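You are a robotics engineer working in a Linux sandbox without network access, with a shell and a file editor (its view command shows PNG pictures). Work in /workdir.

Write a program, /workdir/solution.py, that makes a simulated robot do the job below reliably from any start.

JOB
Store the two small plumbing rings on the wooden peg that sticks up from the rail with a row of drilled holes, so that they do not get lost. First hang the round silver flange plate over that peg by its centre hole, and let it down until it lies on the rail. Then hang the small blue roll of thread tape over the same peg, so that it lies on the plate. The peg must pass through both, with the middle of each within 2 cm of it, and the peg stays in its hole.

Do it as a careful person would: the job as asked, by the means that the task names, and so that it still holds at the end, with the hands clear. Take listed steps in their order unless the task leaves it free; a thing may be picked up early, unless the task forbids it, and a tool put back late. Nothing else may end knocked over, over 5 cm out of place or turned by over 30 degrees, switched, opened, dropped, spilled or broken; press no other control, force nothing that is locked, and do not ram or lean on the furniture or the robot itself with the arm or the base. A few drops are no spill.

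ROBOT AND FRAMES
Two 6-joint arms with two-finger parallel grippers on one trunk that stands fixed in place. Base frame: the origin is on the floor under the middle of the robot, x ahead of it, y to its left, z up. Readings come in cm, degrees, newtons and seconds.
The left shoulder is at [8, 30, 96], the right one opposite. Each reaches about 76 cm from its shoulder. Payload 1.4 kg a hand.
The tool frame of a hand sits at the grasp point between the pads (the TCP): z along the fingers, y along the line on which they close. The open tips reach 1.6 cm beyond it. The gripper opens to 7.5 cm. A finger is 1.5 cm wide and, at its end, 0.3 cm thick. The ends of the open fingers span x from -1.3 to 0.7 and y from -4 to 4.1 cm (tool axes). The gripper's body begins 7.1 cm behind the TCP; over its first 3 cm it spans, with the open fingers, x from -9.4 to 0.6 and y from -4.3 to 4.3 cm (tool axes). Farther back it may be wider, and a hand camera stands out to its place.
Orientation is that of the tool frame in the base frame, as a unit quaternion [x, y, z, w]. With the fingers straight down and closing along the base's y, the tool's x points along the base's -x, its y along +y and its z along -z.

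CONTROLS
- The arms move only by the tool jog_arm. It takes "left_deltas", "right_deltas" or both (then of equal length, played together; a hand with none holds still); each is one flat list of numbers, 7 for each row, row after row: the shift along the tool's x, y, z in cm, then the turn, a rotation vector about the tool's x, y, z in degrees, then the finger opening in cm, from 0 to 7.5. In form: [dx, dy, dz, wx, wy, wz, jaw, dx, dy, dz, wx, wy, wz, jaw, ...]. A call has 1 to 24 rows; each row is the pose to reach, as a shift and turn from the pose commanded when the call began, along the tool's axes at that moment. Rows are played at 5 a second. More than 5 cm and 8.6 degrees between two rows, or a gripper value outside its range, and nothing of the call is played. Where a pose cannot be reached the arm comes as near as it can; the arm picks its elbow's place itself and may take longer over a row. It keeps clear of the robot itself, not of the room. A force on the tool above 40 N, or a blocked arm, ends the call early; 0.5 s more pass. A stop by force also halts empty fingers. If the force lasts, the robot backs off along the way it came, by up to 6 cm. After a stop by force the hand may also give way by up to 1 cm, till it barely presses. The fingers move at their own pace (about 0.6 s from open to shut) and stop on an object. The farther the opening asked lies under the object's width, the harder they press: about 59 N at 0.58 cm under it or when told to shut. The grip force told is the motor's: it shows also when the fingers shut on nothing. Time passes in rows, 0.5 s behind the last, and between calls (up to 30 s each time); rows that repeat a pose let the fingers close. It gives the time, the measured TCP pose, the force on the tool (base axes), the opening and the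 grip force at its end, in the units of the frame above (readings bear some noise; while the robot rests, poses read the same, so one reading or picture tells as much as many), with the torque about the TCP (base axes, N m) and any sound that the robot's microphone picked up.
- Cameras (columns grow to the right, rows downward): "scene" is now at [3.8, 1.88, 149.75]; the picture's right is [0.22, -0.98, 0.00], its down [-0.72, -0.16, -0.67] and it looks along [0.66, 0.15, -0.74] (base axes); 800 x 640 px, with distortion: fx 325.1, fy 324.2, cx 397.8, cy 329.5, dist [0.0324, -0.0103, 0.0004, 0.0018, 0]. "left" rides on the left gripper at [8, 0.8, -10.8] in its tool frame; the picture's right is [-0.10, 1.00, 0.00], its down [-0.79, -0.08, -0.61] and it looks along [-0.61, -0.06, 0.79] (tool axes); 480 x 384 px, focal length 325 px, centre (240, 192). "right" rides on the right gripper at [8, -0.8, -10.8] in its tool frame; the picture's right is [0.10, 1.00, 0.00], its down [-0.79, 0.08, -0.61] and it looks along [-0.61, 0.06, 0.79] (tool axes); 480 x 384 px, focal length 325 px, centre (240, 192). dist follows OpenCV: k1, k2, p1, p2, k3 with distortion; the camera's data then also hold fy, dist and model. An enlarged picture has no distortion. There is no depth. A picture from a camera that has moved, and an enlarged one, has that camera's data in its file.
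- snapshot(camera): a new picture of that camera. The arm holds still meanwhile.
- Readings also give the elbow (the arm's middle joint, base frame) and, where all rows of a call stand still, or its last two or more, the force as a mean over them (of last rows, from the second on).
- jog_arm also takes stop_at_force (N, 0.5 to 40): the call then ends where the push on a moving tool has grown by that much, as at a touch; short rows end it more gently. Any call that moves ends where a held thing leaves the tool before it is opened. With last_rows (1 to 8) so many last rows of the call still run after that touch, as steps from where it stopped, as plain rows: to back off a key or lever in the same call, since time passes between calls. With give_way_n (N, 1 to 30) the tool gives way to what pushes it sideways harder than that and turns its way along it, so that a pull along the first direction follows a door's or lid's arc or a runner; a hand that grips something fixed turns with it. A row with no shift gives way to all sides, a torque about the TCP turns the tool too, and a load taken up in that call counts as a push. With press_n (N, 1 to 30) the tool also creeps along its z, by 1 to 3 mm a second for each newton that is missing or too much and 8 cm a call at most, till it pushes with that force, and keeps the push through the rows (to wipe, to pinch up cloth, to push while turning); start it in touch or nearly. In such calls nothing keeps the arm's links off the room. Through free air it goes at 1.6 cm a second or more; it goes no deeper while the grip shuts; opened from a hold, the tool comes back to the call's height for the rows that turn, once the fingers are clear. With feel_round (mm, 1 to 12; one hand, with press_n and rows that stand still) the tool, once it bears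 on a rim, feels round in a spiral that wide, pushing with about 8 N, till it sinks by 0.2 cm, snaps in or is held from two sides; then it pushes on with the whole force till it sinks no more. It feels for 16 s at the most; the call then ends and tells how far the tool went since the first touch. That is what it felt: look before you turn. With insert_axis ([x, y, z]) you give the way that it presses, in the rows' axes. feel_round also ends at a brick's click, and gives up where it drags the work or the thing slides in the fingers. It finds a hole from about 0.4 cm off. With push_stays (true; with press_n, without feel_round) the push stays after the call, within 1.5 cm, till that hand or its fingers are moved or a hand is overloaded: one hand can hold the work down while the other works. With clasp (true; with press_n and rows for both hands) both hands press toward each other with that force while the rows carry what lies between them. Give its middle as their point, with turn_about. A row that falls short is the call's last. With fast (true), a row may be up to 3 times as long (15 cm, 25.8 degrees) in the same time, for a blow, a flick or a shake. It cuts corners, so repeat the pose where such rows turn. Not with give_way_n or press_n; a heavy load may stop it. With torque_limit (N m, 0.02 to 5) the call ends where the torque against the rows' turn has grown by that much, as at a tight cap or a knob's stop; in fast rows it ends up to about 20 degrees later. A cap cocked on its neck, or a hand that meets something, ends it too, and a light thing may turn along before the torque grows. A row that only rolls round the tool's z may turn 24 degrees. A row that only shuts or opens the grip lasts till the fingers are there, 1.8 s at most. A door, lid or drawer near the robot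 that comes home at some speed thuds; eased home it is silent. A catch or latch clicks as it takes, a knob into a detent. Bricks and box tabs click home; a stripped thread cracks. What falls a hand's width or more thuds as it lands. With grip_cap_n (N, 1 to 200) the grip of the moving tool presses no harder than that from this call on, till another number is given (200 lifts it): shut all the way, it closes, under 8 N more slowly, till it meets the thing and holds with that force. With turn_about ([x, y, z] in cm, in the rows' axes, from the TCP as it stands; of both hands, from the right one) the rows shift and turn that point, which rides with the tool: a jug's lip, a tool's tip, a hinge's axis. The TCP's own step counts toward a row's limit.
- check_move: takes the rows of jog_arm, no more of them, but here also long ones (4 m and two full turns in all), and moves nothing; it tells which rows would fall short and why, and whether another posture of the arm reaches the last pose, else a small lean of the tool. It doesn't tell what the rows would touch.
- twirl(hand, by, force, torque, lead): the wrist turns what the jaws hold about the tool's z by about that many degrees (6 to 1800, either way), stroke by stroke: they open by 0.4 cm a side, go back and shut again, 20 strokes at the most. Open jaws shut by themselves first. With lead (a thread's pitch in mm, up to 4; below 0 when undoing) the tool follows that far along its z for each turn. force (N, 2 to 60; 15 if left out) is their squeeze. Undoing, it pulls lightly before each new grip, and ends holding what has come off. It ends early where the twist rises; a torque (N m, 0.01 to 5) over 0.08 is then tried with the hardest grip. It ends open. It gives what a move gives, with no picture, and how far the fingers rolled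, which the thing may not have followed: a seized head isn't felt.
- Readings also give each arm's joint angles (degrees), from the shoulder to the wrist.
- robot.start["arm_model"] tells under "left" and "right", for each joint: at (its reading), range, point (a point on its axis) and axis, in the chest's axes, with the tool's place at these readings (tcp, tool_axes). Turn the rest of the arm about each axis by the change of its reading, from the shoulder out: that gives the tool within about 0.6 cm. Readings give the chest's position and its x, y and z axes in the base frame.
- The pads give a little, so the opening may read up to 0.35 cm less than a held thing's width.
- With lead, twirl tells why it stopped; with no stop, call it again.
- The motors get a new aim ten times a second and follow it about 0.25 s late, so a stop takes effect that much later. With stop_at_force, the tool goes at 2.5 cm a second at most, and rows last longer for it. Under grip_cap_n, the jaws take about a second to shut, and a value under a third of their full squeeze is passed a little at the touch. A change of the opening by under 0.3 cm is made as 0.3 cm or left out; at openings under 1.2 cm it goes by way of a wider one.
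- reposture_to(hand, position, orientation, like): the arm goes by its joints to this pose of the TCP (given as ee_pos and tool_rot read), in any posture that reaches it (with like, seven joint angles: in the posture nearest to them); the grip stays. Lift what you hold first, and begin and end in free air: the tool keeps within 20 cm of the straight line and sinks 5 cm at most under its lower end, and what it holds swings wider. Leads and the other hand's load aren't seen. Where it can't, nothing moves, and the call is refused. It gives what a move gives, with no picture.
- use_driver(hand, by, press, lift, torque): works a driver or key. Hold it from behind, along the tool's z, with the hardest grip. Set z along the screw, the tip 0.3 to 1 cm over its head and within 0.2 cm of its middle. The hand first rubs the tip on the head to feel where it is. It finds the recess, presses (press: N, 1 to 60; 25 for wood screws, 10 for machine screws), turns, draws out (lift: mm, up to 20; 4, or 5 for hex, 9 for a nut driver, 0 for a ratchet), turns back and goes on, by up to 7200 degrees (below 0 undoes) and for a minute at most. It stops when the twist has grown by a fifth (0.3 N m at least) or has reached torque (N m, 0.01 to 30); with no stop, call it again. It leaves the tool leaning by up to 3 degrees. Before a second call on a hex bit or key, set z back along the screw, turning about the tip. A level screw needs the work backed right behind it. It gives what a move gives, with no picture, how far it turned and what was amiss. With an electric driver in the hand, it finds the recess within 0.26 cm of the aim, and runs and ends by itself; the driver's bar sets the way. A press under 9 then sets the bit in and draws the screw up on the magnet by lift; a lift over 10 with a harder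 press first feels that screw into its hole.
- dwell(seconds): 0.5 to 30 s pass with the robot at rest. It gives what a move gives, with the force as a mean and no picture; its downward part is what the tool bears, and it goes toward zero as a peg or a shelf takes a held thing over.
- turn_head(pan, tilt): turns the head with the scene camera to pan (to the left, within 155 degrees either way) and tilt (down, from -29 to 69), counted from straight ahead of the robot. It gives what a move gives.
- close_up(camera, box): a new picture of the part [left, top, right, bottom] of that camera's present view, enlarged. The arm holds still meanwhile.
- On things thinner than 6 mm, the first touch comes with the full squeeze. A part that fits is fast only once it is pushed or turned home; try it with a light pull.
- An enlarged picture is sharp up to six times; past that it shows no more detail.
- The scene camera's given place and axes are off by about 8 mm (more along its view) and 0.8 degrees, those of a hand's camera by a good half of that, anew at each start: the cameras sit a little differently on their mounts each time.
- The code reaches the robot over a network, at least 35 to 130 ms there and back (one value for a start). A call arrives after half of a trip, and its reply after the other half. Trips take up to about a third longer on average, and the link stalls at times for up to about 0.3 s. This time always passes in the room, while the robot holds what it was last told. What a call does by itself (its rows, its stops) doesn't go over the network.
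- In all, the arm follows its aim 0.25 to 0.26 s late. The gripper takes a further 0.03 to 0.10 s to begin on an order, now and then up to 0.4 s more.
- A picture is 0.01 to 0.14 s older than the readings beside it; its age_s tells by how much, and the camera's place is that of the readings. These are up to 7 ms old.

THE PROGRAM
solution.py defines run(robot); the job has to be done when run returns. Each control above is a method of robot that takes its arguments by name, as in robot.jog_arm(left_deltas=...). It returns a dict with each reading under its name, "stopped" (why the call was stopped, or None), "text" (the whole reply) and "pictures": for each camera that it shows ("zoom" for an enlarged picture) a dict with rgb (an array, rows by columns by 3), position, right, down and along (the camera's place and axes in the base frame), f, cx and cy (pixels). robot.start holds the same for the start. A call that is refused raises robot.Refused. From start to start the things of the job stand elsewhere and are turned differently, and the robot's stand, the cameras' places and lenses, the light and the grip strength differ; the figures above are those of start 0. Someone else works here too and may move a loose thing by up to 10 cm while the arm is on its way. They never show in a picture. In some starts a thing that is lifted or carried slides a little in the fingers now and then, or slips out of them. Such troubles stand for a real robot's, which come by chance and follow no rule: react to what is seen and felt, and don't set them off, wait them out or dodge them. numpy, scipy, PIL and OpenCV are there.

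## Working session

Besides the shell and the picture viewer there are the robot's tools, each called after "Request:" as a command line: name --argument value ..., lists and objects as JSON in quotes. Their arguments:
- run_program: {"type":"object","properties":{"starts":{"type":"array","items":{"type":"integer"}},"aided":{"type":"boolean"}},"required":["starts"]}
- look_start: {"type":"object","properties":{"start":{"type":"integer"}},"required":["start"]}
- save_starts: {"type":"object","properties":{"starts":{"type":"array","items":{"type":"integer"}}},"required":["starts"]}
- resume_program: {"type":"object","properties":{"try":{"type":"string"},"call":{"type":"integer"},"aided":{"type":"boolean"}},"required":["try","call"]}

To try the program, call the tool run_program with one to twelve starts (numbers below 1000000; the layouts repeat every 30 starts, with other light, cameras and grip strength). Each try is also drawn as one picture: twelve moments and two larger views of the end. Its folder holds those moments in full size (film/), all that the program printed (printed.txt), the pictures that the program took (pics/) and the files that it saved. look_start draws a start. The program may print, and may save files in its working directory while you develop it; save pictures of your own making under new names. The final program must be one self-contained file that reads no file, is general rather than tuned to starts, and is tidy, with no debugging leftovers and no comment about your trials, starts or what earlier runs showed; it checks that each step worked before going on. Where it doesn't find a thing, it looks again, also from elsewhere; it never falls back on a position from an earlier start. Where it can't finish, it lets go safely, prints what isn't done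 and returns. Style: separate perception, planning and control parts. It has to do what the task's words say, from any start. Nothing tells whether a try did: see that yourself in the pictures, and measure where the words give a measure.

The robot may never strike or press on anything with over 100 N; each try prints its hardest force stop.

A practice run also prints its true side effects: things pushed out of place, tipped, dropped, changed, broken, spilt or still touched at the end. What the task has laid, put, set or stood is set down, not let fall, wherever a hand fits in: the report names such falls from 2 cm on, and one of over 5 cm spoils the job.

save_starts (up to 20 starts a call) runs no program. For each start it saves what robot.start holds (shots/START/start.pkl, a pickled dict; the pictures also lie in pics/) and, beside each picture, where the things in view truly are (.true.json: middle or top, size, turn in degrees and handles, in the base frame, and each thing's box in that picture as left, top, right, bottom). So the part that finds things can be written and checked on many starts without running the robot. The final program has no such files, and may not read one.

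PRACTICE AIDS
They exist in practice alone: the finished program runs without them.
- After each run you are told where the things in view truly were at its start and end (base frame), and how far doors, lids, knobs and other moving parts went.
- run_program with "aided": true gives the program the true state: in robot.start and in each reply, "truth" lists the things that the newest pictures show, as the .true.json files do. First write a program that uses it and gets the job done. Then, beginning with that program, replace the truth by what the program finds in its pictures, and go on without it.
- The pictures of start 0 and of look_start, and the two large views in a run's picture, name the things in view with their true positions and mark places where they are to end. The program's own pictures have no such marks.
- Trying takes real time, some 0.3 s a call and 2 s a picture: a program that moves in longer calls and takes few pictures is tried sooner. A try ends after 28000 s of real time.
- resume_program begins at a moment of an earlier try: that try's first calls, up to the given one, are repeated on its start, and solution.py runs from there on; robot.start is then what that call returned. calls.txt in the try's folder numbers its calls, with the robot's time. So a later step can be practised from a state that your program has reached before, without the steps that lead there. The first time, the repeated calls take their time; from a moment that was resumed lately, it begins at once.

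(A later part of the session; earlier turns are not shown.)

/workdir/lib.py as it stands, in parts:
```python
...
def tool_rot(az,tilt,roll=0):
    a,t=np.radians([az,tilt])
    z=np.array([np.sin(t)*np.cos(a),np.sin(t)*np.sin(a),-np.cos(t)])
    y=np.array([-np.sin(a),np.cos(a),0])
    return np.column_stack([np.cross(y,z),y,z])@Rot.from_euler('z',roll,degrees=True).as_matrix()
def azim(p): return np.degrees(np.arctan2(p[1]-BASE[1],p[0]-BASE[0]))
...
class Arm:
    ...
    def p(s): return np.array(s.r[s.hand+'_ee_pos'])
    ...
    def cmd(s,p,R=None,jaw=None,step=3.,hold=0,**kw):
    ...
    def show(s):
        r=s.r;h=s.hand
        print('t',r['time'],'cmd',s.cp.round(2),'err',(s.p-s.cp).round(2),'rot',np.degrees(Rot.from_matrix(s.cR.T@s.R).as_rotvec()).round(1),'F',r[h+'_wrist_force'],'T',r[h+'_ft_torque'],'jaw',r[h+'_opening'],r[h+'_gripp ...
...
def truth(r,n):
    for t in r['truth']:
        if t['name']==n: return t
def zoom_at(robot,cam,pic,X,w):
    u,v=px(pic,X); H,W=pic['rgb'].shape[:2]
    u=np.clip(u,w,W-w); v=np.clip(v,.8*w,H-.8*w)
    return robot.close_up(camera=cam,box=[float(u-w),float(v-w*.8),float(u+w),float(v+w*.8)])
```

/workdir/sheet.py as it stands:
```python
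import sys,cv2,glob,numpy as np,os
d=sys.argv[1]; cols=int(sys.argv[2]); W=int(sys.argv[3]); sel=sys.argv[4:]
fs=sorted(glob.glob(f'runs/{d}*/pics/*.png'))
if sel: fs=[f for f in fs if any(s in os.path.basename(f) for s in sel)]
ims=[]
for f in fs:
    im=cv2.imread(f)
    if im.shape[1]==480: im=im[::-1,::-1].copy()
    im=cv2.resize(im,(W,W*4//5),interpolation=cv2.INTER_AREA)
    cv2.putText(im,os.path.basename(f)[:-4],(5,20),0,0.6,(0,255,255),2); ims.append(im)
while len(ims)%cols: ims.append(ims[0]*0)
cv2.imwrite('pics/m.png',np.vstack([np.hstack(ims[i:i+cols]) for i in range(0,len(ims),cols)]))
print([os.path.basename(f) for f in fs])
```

View /workdir/pics/m.png

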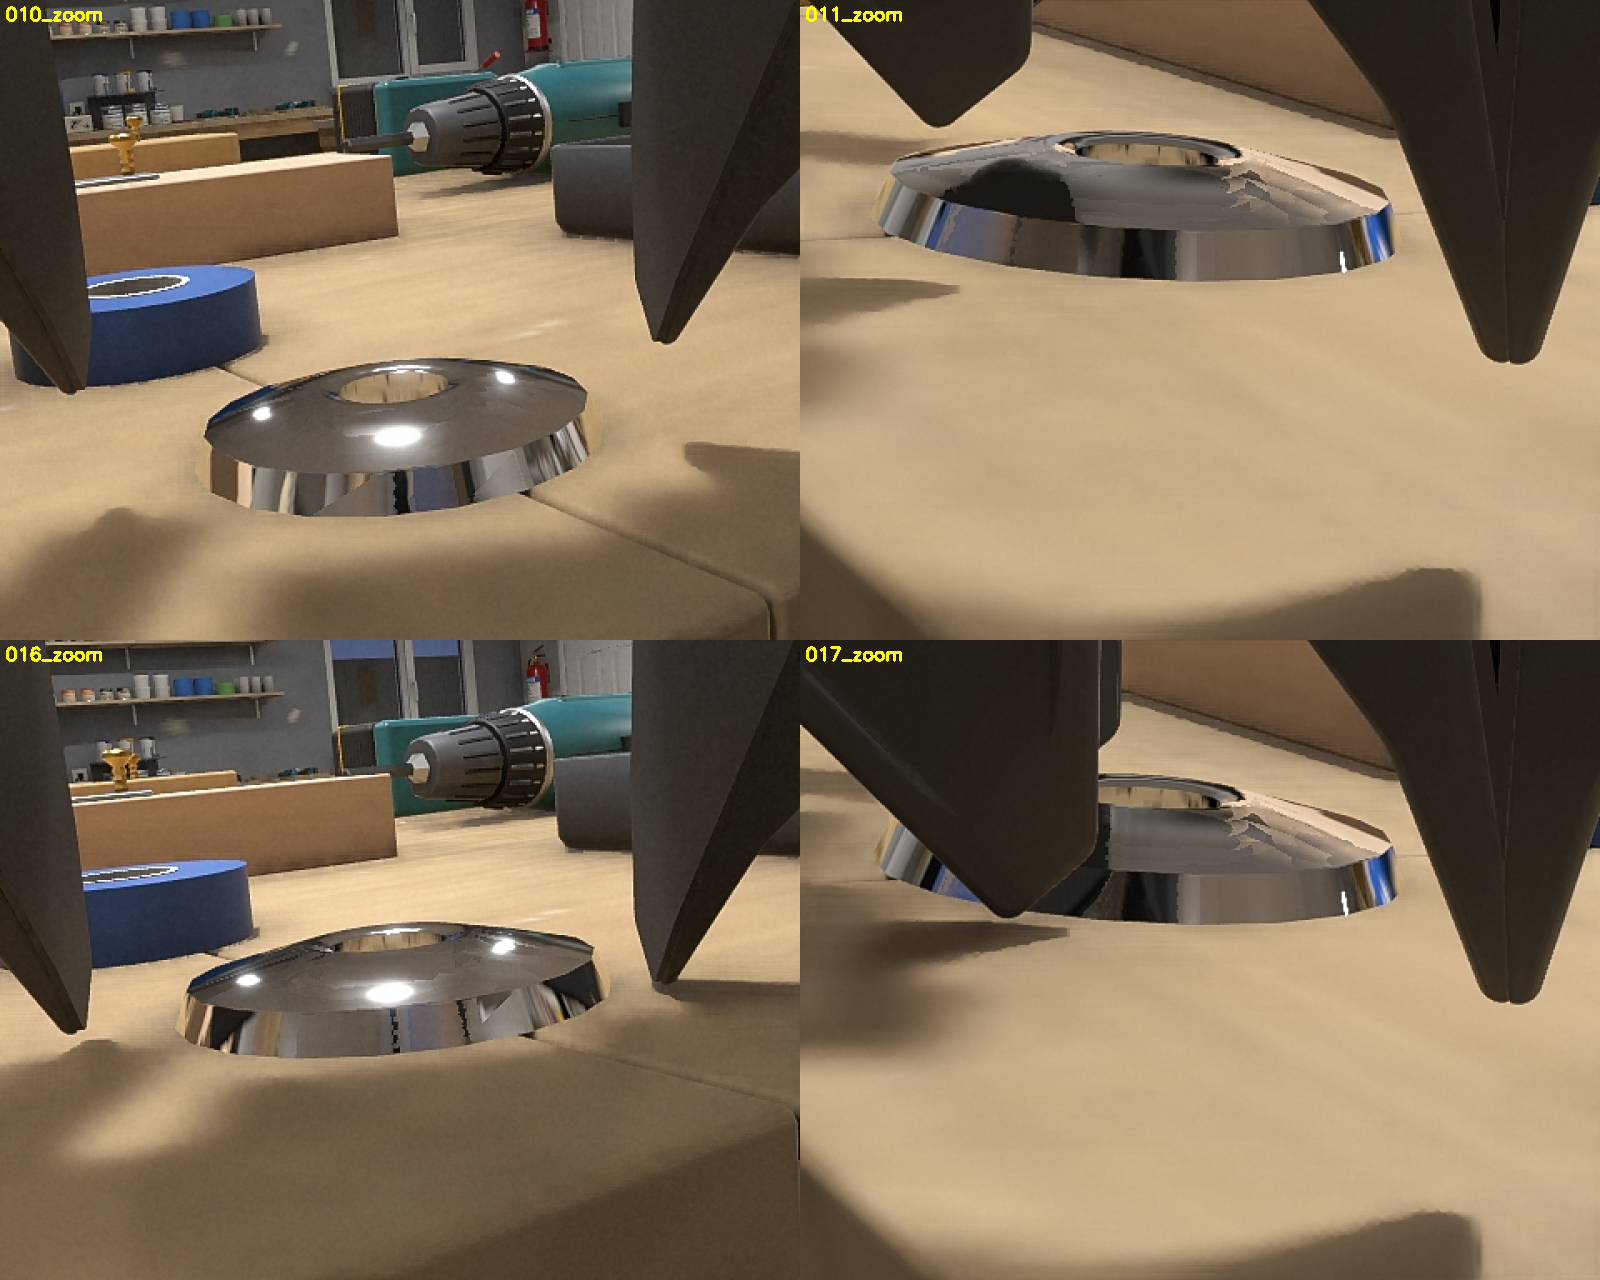

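```bash
cd /workdir; cat > solution.py <<'E'
import sys; sys.path.insert(0,'/workdir')
from lib import *
def run(robot):
    s=robot.start; A=Arm(robot)
    F=np.array([55,5,90.5])
    rad=np.array([np.cos(np.radians(azim(F))),np.sin(np.radians(azim(F))),0])
    A.cp=np.array([53.31,5.86,90.]); A.cR=tool_rot(azim(F),45,-1.5)
    pr=robot.snapshot(camera='right')['pictures']['right']
    def z():
        r=robot.close_up(camera='left',box=[120,80,360,272]); print(truth(r,'pipe flange'))
        zoom_at(robot,'right',pr,F+[0,0,1],60)
    A.cmd(A.cp+[0,0,4])
    A.cmd(A.cp+0.95*rad,tool_rot(azim(F),45,-3.3))
    A.cmd(A.cp+[0,0,-2.5])
    A.cmd(A.cp+[0,0,-1.5],step=.5); z()
    A.cmd(A.cp,jaw=6.3,hold=1);z()
    A.cmd(A.cp,jaw=5.7,hold=1)
    A.cmd(A.cp,jaw=5.0,hold=1);z()
    A.cmd(A.cp+[0,0,4],step=1); z()
    A.cmd(A.cp+[0,0,4],step=1); 
    robot.dwell(seconds=10); z()
E
```

```text
(no output)
```

Request:
resume_program --try "007_start0" --call 15 --aided true

```text
start 0: the program ran to its end; ended at 37 s after 21 calls; force stops 0; side effects: none; picture: runs/008_start0/film.png
truly, at the start (base frame, cm): pipe flange middle [55.0, 5.0, 90.5], turned 0.0 degrees; fitter's bench top top [93.0, 5.0, 90.0], turned 90.0 degrees; thread tape middle [64.5, 5.8, 90.7], turned -92.0 degrees; sanding disc middle [55.5, 32.0, 90.1], turned 0.0 degrees; cabinet knob middle [57.3, -32.0, 91.7], turned 65.0 degrees; shelf pin middle [55.0, -20.0, 90.8], turned 178.0 degrees; hardware tray middle [61.0, -25.0, 91.5], turned 90.0 degrees; cabinet knob middle [61.8, -32.4, 91.7], turned 93.0 degrees; cup hinge middle [62.4, -25.4, 91.1], turned -171.0 degrees; wood glue bottle middle [58.0, 47.0, 98.4], turned 60.0 degrees; shelf pin middle [59.3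, -12.4, 90.8], turned -163.0 degrees; cabinet knob middle [65.8, -32.3, 91.7], turned 95.0 degrees; joining peg middle [65.0, 23.5, 93.7], turned 0.0 degrees; cup hinge middle [62.5, -17.3, 91.1], turned -177.0 degrees; dowelled rail middle [65.0, 21.0, 91.7], turned 90.0 degrees; shelf pin middle [63.3, -12.5, 90.8], turned -171.0 degrees
truly, at the end (base frame, cm): pipe flange middle [55.6, 5.0, 90.5], turned -2.0 degrees; fitter's bench top top [93.0, 5.0, 90.0], turned 90.0 degrees; thread tape middle [64.5, 5.8, 90.7], turned -92.0 degrees; shelf pin middle [63.3, -12.5, 90.8], turned -171.0 degrees; cup hinge middle [62.5, -17.3, 91.1], turned -177.0 degrees; dowelled rail middle [65.0, 21.0, 91.7], turned 90.0 degrees; hardware tray middle [61.0, -25.0, 91.5], turned 90.0 degrees; joining peg middle [65.0, 23.5, 93.7], turned 0.0 degrees; hinge stile screw middle [79.2, 5.1, 94.5], slid to 0.0 (shut 0.0, open 1.4); hinge stile screw middle [78.8, 0.9, 94.5], slid to 0.0 (shut 0.0, open 1.4); hinge stile middle [79.0, 3.0, 91.6], turned 84.0 degrees; sanding disc middle [55.5, 32.0, 90.1], turned 0.0 degrees; cabinet knob middle [66.2, -36.8, 91.7], turned 110.0 degrees; drill chuck middle [85.9, -17.9, 93.0], turned to 0.0 degrees (shut 0.0, open 360.0); carpenter pencil middle [92.0, 18.0, 90.4], turned 20.0 degrees; filled rail middle [82.0, 35.0, 90.9], turned 86.0 degrees
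truly, parts that move: hinge stile screw slides from 0 (shut) to 14 (open) mm: 0 at the start, 0 to 0 on the way, 0 at the end; drill chuck turns from 0 (shut) to 360 (open) degrees: 0 at the start, 0 to 0 on the way, 0 at the end
t 15.8 cmd [53.31  5.86 94.  ] err [-0.04  0.1  -0.76] rot [0.3 0.8 0.3] F [-1.7, 0.8, -2.8] T [-0.03, -0.09, -0.05] jaw 7.49 0.1 q [26.7, 29.0, 0.0, 87.4, 19.3, 89.5, 1.0] 
t 16.7 cmd [54.16  5.43 94.  ] err [0.13 0.06 0.54] rot [ 0.2 -1.1  0.2] F [-9.5, 3.7, -1.0] T [-0.02, -0.08, -0.04] jaw 7.49 0.0 q [26.6, 29.7, 0.0, 84.4, 19.8, 89.5, 2.7] 
t 17.5 cmd [54.16  5.43 91.5 ] err [0.09 0.14 0.86] rot [ 0.1 -0.8  0.1] F [2.2, -2.5, 1.9] T [0.07, 0.08, 0.0] jaw 7.49 0.0 q [26.5, 30.9, 0.0, 87.6, 15.8, 89.5, 2.8] 
t 18.7 cmd [54.16  5.43 90.  ] err [ 0.15 -0.02  1.85] rot [ 0.2 -1.1  0.2] F [0.6, -0.4, 6.8] T [0.0, 0.17, -0.1] jaw 7.49 0.0 q [26.6, 31.2, 0.0, 88.5, 14.2, 89.5, 2.9] 
{'name': 'pipe flange', 'centre': [55.0, 5.0, 90.5], 'size': [6.2, 6.2, 0.9], 'yaw': 0.0, 'tilt': 0, 'foot_top_z': [90.0, 90.9]}
t 19.9 cmd [54.16  5.43 90.  ] err [0.23 0.   1.87] rot [ 0.3 -1.3  0.2] F [-0.7, 0.0, 6.6] T [0.14, 0.11, 0.01] jaw 6.29 0.0 q [26.5, 31.2, 0.0, 88.5, 14.0, 89.4, 2.8] 
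{'name': 'pipe flange', 'centre': [55.1, 5.1, 90.5], 'size': [6.2, 6.2, 0.9], 'yaw': 0.0, 'tilt': 0, 'foot_top_z': [90.0, 90.9]}
t 21.9 cmd [54.16  5.43 90.  ] err [ 0.92 -0.42  2.29] rot [ 0.2 -3.9 -0. ] F [-1.0, 0.0, 3.5] T [-0.05, -0.05, -0.01] jaw 5.75 1.4 q [26.6, 31.2, 0.0, 89.1, 10.8, 89.7, 3.0] 
t 23.1 cmd [54.16  5.43 90.  ] err [ 1.09 -0.5   2.43] rot [ 0.2 -4.5  0. ] F [3.6, -0.8, 3.6] T [-0.04, 0.11, 0.0] jaw 5.07 1.0 q [26.6, 31.2, 0.0, 89.1, 10.2, 89.7, 3.0] 
{'name': 'pipe flange', 'centre': [55.6, 5.0, 90.5], 'size': [6.2, 6.2, 0.9], 'yaw': -2.0, 'tilt': 0, 'foot_top_z': [90.0, 90.9]}
t 24.8 cmd [54.16  5.43 94.  ] err [-0.1   0.08 -0.99] rot [0.  0.8 0. ] F [-6.5, 2.9, -4.4] T [-0.03, -0.15, 0.01] jaw 5.07 0.1 q [26.6, 31.2, 0.0, 84.6, 20.0, 89.6, 3.0] 
{'name': 'pipe flange', 'centre': [55.6, 5.0, 90.5], 'size': [6.2, 6.2, 0.9], 'yaw': -2.0, 'tilt': 0, 'foot_top_z': [90.0, 90.9]}
t 26.4 cmd [54.16  5.43 98.  ] err [-0.06  0.12 -0.96] rot [0.1 0.9 0. ] F [-0.2, 1.0, -3.1] T [-0.02, -0.03, -0.02] jaw 5.07 0.1 q [26.6, 30.0, 0.0, 77.3, 28.6, 89.6, 3.0] 
{'name': 'pipe flange', 'centre': [55.6, 5.0, 90.5], 'size': [6.2, 6.2, 0.9], 'yaw': -2.0, 'tilt': 0, 'foot_top_z': [90.0, 90.9]}
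```

```bash
cd /workdir; python3 sheet.py 008 4 480 zoom
```

```text
['018_zoom.png', '025_zoom.png', '026_zoom.png', '028_zoom.png', '029_zoom.png', '033_zoom.png', '034_zoom.png', '036_zoom.png', '037_zoom.png', '041_zoom.png', '042_zoom.png']
```

View /workdir/pics/m.png

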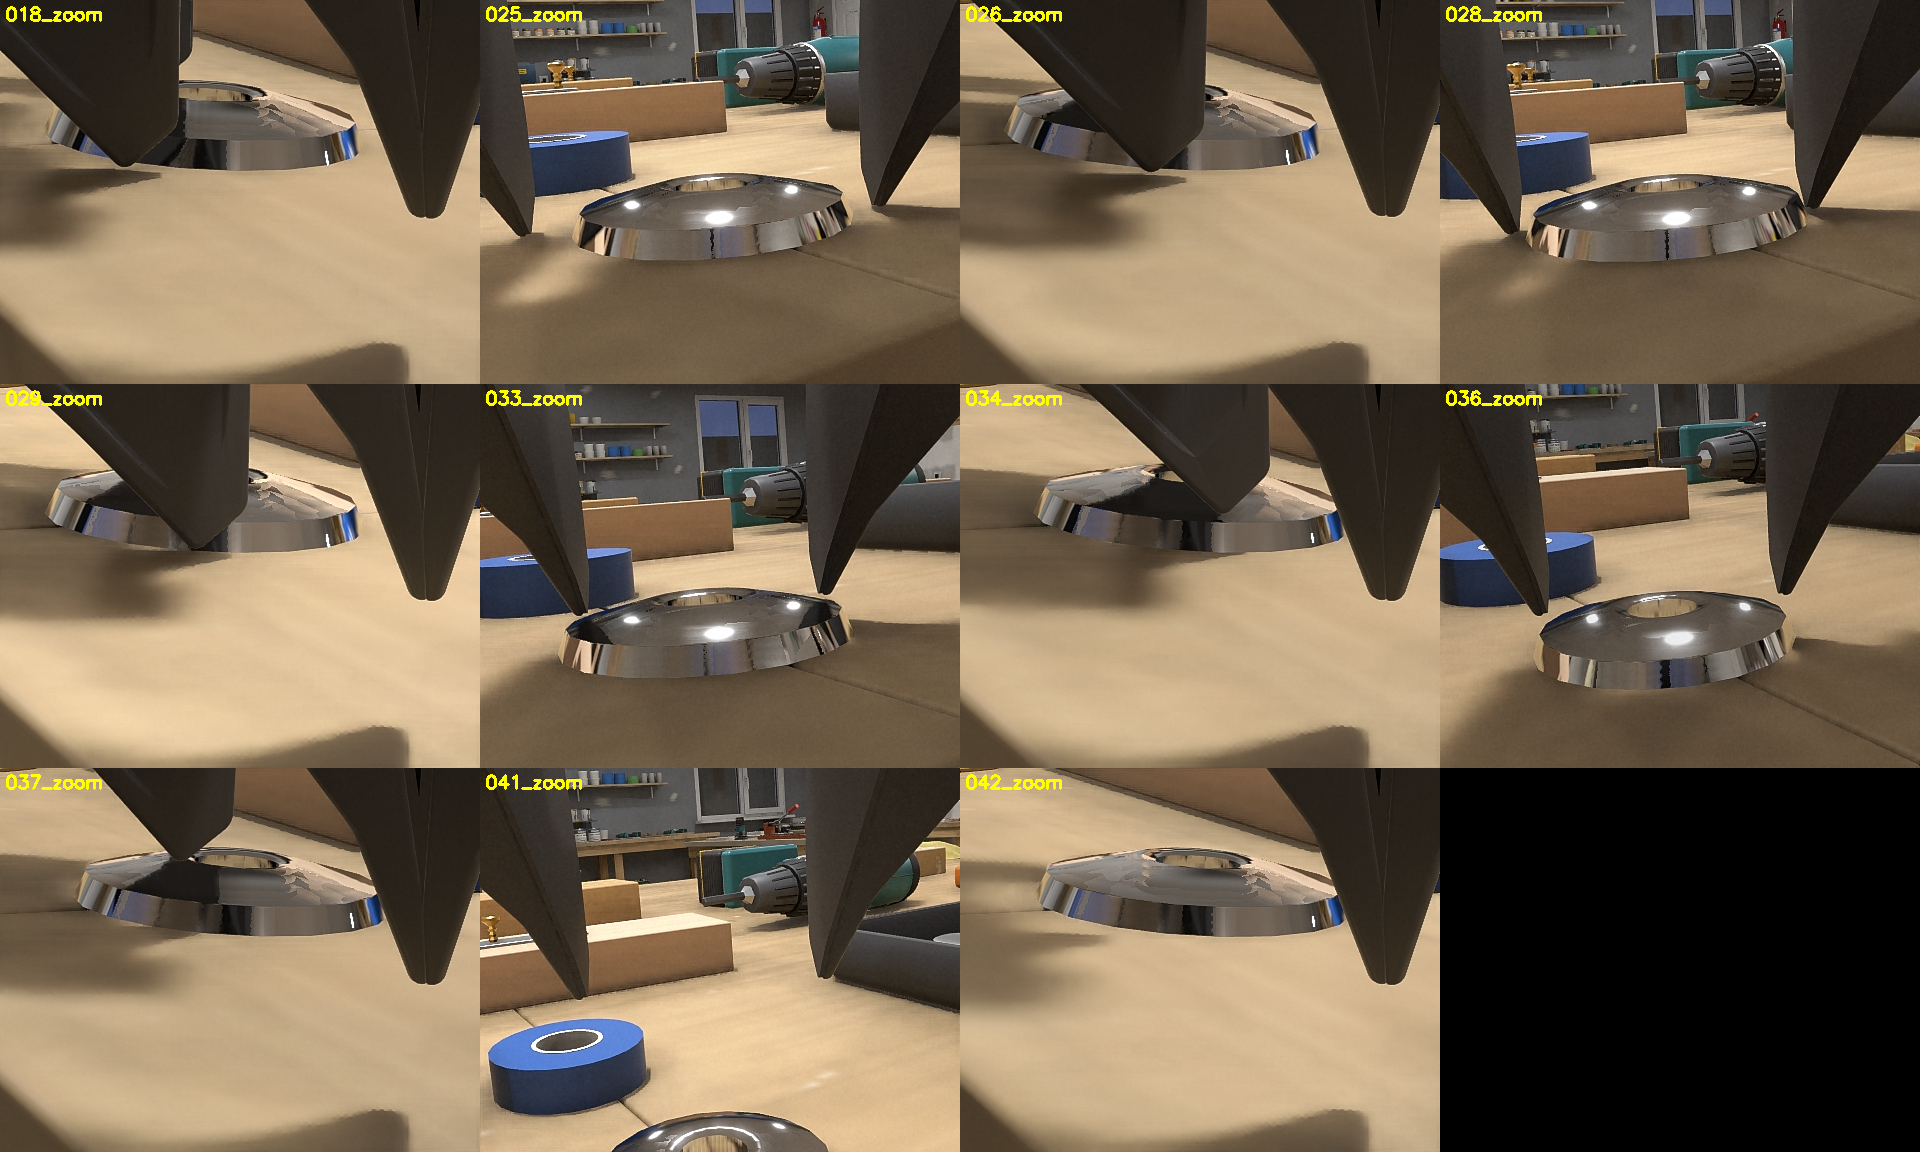

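```bash
cd /workdir; cat runs/008*/calls.txt | sed -n 15,28p; cat > solution.py <<'E'
import sys; sys.path.insert(0,'/workdir')
from lib import *
def run(robot):
    s=robot.start; A=Arm(robot)
    F=np.array([55,5,90.5])
    A.cp=np.array([54.16,5.43,90.]); A.cR=tool_rot(azim(F),45,-3.3)
    def z():
        r=robot.close_up(camera='left',box=[120,80,360,272]); print(truth(r,'pipe flange'))
    A.cmd(A.cp,jaw=0,grip_cap_n=5);z()
    for k in range(3):
        A.cmd(A.cp)
    z()
    A.cmd(A.cp+[0,0,4],step=1); z()
    A.cmd(A.cp+[0,0,4],step=1); z()
    A.r=robot.dwell(seconds=10); A.show(); z()
    A.r=robot.dwell(seconds=30); A.show(); z()
E
```

```text
15 14.6 s close_up
16 14.7 s snapshot
17 15.8 s jog_arm
18 16.7 s jog_arm
19 17.5 s jog_arm
20 18.7 s jog_arm
21 18.8 s close_up
22 18.9 s close_up
23 19.9 s jog_arm
24 20.0 s close_up
25 20.1 s close_up
26 21.9 s jog_arm
27 23.1 s jog_arm
28 23.2 s close_up
```

Request:
resume_program --try "008_start0" --call 22 --aided true

```text
start 0: the program ran to its end; ended at 68 s after 14 calls; force stops 0; side effects: flange is still touched; picture: runs/009_start0/film.png
truly, at the start (base frame, cm): pipe flange middle [55.0, 5.0, 90.5], turned 0.0 degrees; fitter's bench top top [93.0, 5.0, 90.0], turned 90.0 degrees; thread tape middle [64.5, 5.8, 90.7], turned -92.0 degrees; sanding disc middle [55.5, 32.0, 90.1], turned 0.0 degrees; cabinet knob middle [57.3, -32.0, 91.7], turned 65.0 degrees; shelf pin middle [55.0, -20.0, 90.8], turned 178.0 degrees; hardware tray middle [61.0, -25.0, 91.5], turned 90.0 degrees; cabinet knob middle [61.8, -32.4, 91.7], turned 93.0 degrees; cup hinge middle [62.4, -25.4, 91.1], turned -171.0 degrees; wood glue bottle middle [58.0, 47.0, 98.4], turned 60.0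 degrees; shelf pin middle [59.3, -12.4, 90.8], turned -163.0 degrees; cabinet knob middle [65.8, -32.3, 91.7], turned 95.0 degrees; joining peg middle [65.0, 23.5, 93.7], turned 0.0 degrees; cup hinge middle [62.5, -17.3, 91.1], turned -177.0 degrees; dowelled rail middle [65.0, 21.0, 91.7], turned 90.0 degrees; shelf pin middle [63.3, -12.5, 90.8], turned -171.0 degrees
truly, at the end (base frame, cm): pipe flange middle [54.7, 5.4, 95.4], turned 0.0 degrees; fitter's bench top top [93.0, 5.0, 90.0], turned 90.0 degrees; thread tape middle [64.5, 5.8, 90.7], turned -92.0 degrees; shelf pin middle [63.3, -12.5, 90.8], turned -171.0 degrees; cup hinge middle [62.5, -17.3, 91.1], turned -177.0 degrees; dowelled rail middle [65.0, 21.0, 91.7], turned 90.0 degrees; hardware tray middle [61.0, -25.0, 91.5], turned 90.0 degrees; joining peg middle [65.0, 23.5, 93.7], turned 0.0 degrees; hinge stile screw middle [79.2, 5.1, 94.5], slid to 0.0 (shut 0.0, open 1.4); hinge stile screw middle [78.8, 0.9, 94.5], slid to 0.0 (shut 0.0, open 1.4); hinge stile middle [79.0, 3.0, 91.6], turned 84.0 degrees; sanding disc middle [55.5, 32.0, 90.1], turned 0.0 degrees; cabinet knob middle [66.2, -36.8, 91.7], turned 110.0 degrees; drill chuck middle [85.9, -17.9, 93.0], turned to 0.0 degrees (shut 0.0, open 360.0); carpenter pencil middle [92.0, 18.0, 90.4], turned 20.0 degrees; filled rail middle [82.0, 35.0, 90.9], turned 86.0 degrees
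truly, parts that move: hinge stile screw slides from 0 (shut) to 14 (open) mm: 0 at the start, 0 to 0 on the way, 0 at the end; drill chuck turns from 0 (shut) to 360 (open) degrees: 0 at the start, 0 to 0 on the way, 0 at the end
t 20.9 cmd [54.16  5.43 90.  ] err [ 0.64 -0.16  2.1 ] rot [ 0.2 -2.8 -0. ] F [-3.0, 1.7, 2.7] T [0.03, 0.05, 0.0] jaw 5.85 4.4 q [26.6, 31.2, 0.0, 88.9, 12.1, 89.6, 2.9] 
{'name': 'pipe flange', 'centre': [55.5, 5.0, 90.5], 'size': [6.2, 6.2, 0.9], 'yaw': 0.0, 'tilt': 0, 'foot_top_z': [90.0, 90.9]}
t 21.9 cmd [54.16  5.43 90.  ] err [ 0.65 -0.16  2.1 ] rot [ 0.2 -2.8 -0. ] F [-3.5, 1.4, 2.9] T [0.01, 0.08, 0.02] jaw 5.82 4.2 q [26.6, 31.2, 0.0, 88.9, 12.1, 89.6, 2.9] 
t 22.7 cmd [54.16  5.43 90.  ] err [ 0.65 -0.16  2.1 ] rot [ 0.2 -2.8 -0. ] F [-4.8, 2.7, 3.3] T [0.01, 0.01, -0.01] jaw 5.82 4.4 q [26.6, 31.2, 0.0, 88.9, 12.1, 89.6, 2.9] 
t 23.5 cmd [54.16  5.43 90.  ] err [ 0.65 -0.16  2.1 ] rot [ 0.2 -2.8 -0. ] F [-3.9, 2.0, 2.9] T [-0.02, 0.04, 0.0] jaw 5.82 4.0 q [26.5, 31.2, 0.0, 88.9, 12.1, 89.6, 2.9] 
{'name': 'pipe flange', 'centre': [55.5, 5.0, 90.5], 'size': [6.2, 6.2, 0.9], 'yaw': 0.0, 'tilt': 0, 'foot_top_z': [90.0, 90.9]}
t 25.0 cmd [54.16  5.43 94.  ] err [-0.2   0.12 -0.89] rot [0.  1.1 0.1] F [0.4, 0.7, -3.5] T [-0.05, -0.07, -0.02] jaw 5.82 4.0 q [26.7, 31.1, 0.0, 84.4, 20.6, 89.6, 2.9] 
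{'name': 'pipe flange', 'centre': [54.5, 5.5, 91.3], 'size': [6.2, 6.2, 0.9], 'yaw': 0.0, 'tilt': 2, 'foot_top_z': [90.7, 91.9]}
t 26.5 cmd [54.16  5.43 98.  ] err [-0.12  0.13 -1.16] rot [0.  1.2 0.1] F [3.7, -2.3, -0.8] T [0.03, -0.03, -0.04] jaw 5.82 4.6 q [26.6, 30.2, 0.0, 77.2, 28.7, 89.6, 2.9] 
{'name': 'pipe flange', 'centre': [54.6, 5.5, 95.0], 'size': [6.2, 6.2, 0.9], 'yaw': 0.0, 'tilt': 2, 'foot_top_z': [94.4, 95.6]}
t 37.2 cmd [54.16  5.43 98.  ] err [-0.06  0.09 -1.06] rot [0.1 1.  0.1] F [1.2, -0.9, -1.8] T [-0.01, -0.04, -0.02] jaw 5.82 4.4 q [26.6, 30.1, 0.0, 77.1, 28.8, 89.6, 2.9] 
{'name': 'pipe flange', 'centre': [54.6, 5.5, 95.1], 'size': [6.2, 6.2, 0.9], 'yaw': 0.0, 'tilt': 2, 'foot_top_z': [94.5, 95.7]}
t 67.9 cmd [54.16  5.43 98.  ] err [-0.05  0.08 -0.79] rot [0.  0.7 0.1] F [0.6, -1.4, 0.0] T [-0.02, -0.08, -0.02] jaw 5.82 4.0 q [26.6, 30.0, 0.0, 77.0, 28.8, 89.6, 2.9] 
{'name': 'pipe flange', 'centre': [54.7, 5.4, 95.4], 'size': [6.2, 6.2, 0.9], 'yaw': 0.0, 'tilt': 2, 'foot_top_z': [94.8, 96.0]}
```

```bash
cd /workdir; python3 sheet.py 009 4 480 zoom
```

```text
['027_zoom.png', '030_zoom.png', '034_zoom.png', '036_zoom.png', '039_zoom.png', '042_zoom.png', '045_zoom.png']
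```

View /workdir/pics/m.png

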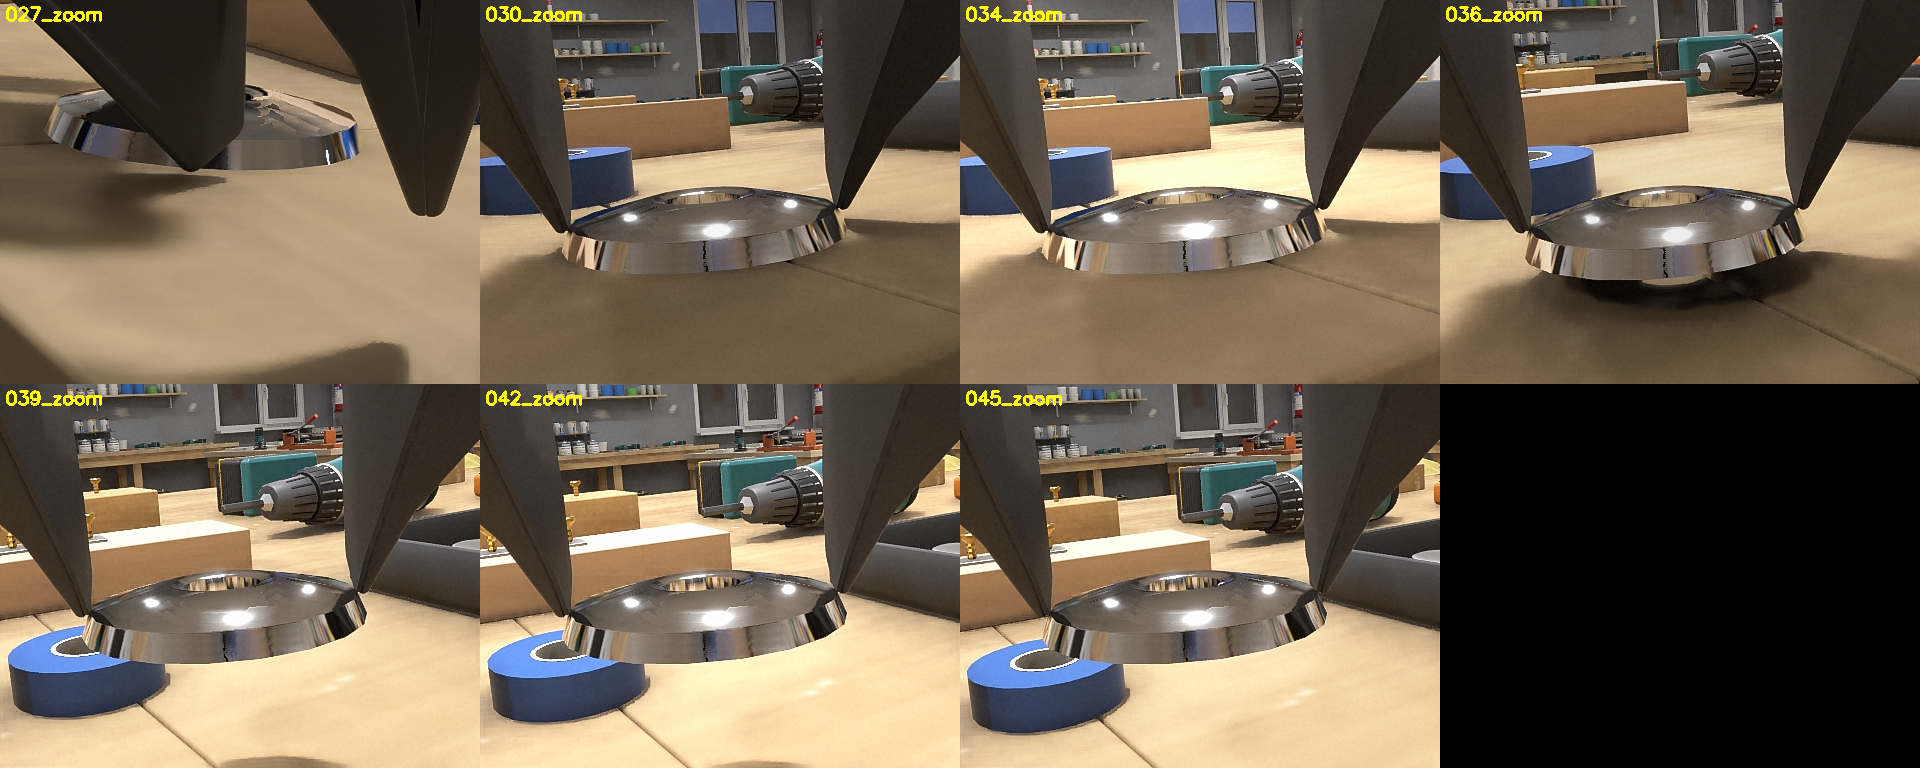

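```bash
cd /workdir; df -h . | tail -1; python3 -c "
import pickle
for s in range(0,30,3):
    d=pickle.load(open(f'shots/{s}/start.pkl','rb')); p=d['pictures']['left']; print(s,{k:v for k,v in p.items() if k in('f','cx','cy','dist','fy')}, {k:v for k,v in d['pictures']['scene'].items() if k in('f','cx','cy','dist','fy')})
"
cat >> lib.py <<'E'
NAMES=['pipe flange','thread tape','joining peg','dowelled rail']
class Rec:
    """Wraps the robot: keeps every reply."""
    def __init__(s,robot):
        s._r=robot; s.start=robot.start; s.Refused=robot.Refused; s.log=[('start',{},s._strip(robot.start))]; s.tag=''
    def _strip(s,r):
        d={k:v for k,v in r.items() if k not in('text',)}
        if 'truth' in d: d['truth']=[t for t in d['truth'] if t['name'] in NAMES]
        return d
    def __getattr__(s,n):
        f=getattr(s._r,n)
        def g(**kw):
            r=f(**kw); s.log.append((n,dict(kw,tag=s.tag),s._strip(r))); return r
        return g
    def save(s): pickle.dump(s.log,open('log.pkl','wb'))
E
cat > solution.py <<'E'
import sys; sys.path.insert(0,'/workdir')
from lib import *
def run(robot):
    robot=Rec(robot)
    try: go(robot)
    finally: robot.save()
def go(robot):
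    s=robot.start; A=Arm(robot)
    F=np.array(truth(s,'pipe flange')['centre']); P=np.array(truth(s,'joining peg')['centre']); T=np.array(truth(s,'thread tape')['centre'])
    robot.tag='fingers'
    robot.close_up(camera='left',box=[120,84,360,276])
    robot.turn_head(pan=8,tilt=42)
    sc=robot.snapshot(camera='scene')['pictures']['scene']
    robot.tag='wide'; zoom_at(robot,'scene',sc,[64,8,90],sc['f']*.5)
    robot.tag='flange_s'; zoom_at(robot,'scene',sc,F,66)
    robot.tag='rail_s'; zoom_at(robot,'scene',sc,P+[0,-2.5,-1],70)
    A.cmd(A.p+[0,0,10])
    for name,X,hs,tilt in [('flange',F,[7,4,2],45),('tape',T,[7,3],45),('peg',P,[8,6,5],52)]:
        R=tool_rot(azim(X),tilt)
        rad=np.array([np.cos(np.radians(azim(X))),np.sin(np.radians(azim(X))),0])
        if name=='flange': A.cmd(X-8*rad+[0,0,11],R)
        else:
            A.cmd([A.cp[0],A.cp[1],101]); A.cmd(np.r_[(X-4*rad)[:2],102],R)
        for k,h in enumerate(hs):
            A.cmd(X-rad*(3 if k==0 else 1)+[0,0,h],R)
            robot.tag=name
            r=robot.snapshot(camera='left')
            if k>0: zoom_at(robot,'left',r['pictures']['left'],X,130)
E
```

```text
/dev/vda        252G  1.5G   80G   2% /
0 {'f': 325.0, 'cx': 240.0, 'cy': 192.0} {'f': 325.1, 'cx': 397.8, 'cy': 329.5, 'fy': 324.2, 'dist': array([ 0.0324, -0.0103,  0.0004,  0.0018,  0.    ])}
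3 {'f': 325.0, 'cx': 240.0, 'cy': 192.0} {'f': 397.6, 'cx': 397.8, 'cy': 329.5, 'fy': 396.6, 'dist': array([ 0.0324, -0.0103,  0.0004,  0.0018,  0.    ])}
6 {'f': 325.0, 'cx': 240.0, 'cy': 192.0} {'f': 386.7, 'cx': 397.8, 'cy': 329.5, 'fy': 385.7, 'dist': array([ 0.0324, -0.0103,  0.0004,  0.0018,  0.    ])}
9 {'f': 325.0, 'cx': 240.0, 'cy': 192.0} {'f': 394.9, 'cx': 397.8, 'cy': 329.5, 'fy': 393.9, 'dist': array([ 0.0324, -0.0103,  0.0004,  0.0018,  0.    ])}
12 {'f': 325.0, 'cx': 240.0, 'cy': 192.0} {'f': 382.1, 'cx': 397.8, 'cy': 329.5, 'fy': 381.1, 'dist': array([ 0.0324, -0.0103,  0.0004,  0.0018,  0.    ])}
15 {'f': 325.0, 'cx': 240.0, 'cy': 192.0} {'f': 419.6, 'cx': 397.8, 'cy': 329.5, 'fy': 418.6, 'dist': array([ 0.0324, -0.0103,  0.0004,  0.0018,  0.    ])}
18 {'f': 325.0, 'cx': 240.0, 'cy': 192.0} {'f': 397.1, 'cx': 397.8, 'cy': 329.5, 'fy': 396.1, 'dist': array([ 0.0324, -0.0103,  0.0004,  0.0018,  0.    ])}
21 {'f': 325.0, 'cx': 240.0, 'cy': 192.0} {'f': 311.2, 'cx': 397.8, 'cy': 329.5, 'fy': 310.4, 'dist': array([ 0.0324, -0.0103,  0.0004,  0.0018,  0.    ])}
24 {'f': 325.0, 'cx': 240.0, 'cy': 192.0} {'f': 363.6, 'cx': 397.8, 'cy': 329.5, 'fy': 362.6, 'dist': array([ 0.0324, -0.0103,  0.0004,  0.0018,  0.    ])}
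27 {'f': 325.0, 'cx': 240.0, 'cy': 192.0} {'f': 380.5, 'cx': 397.8, 'cy': 329.5, 'fy': 379.5, 'dist': array([ 0.0324, -0.0103,  0.0004,  0.0018,  0.    ])}
```

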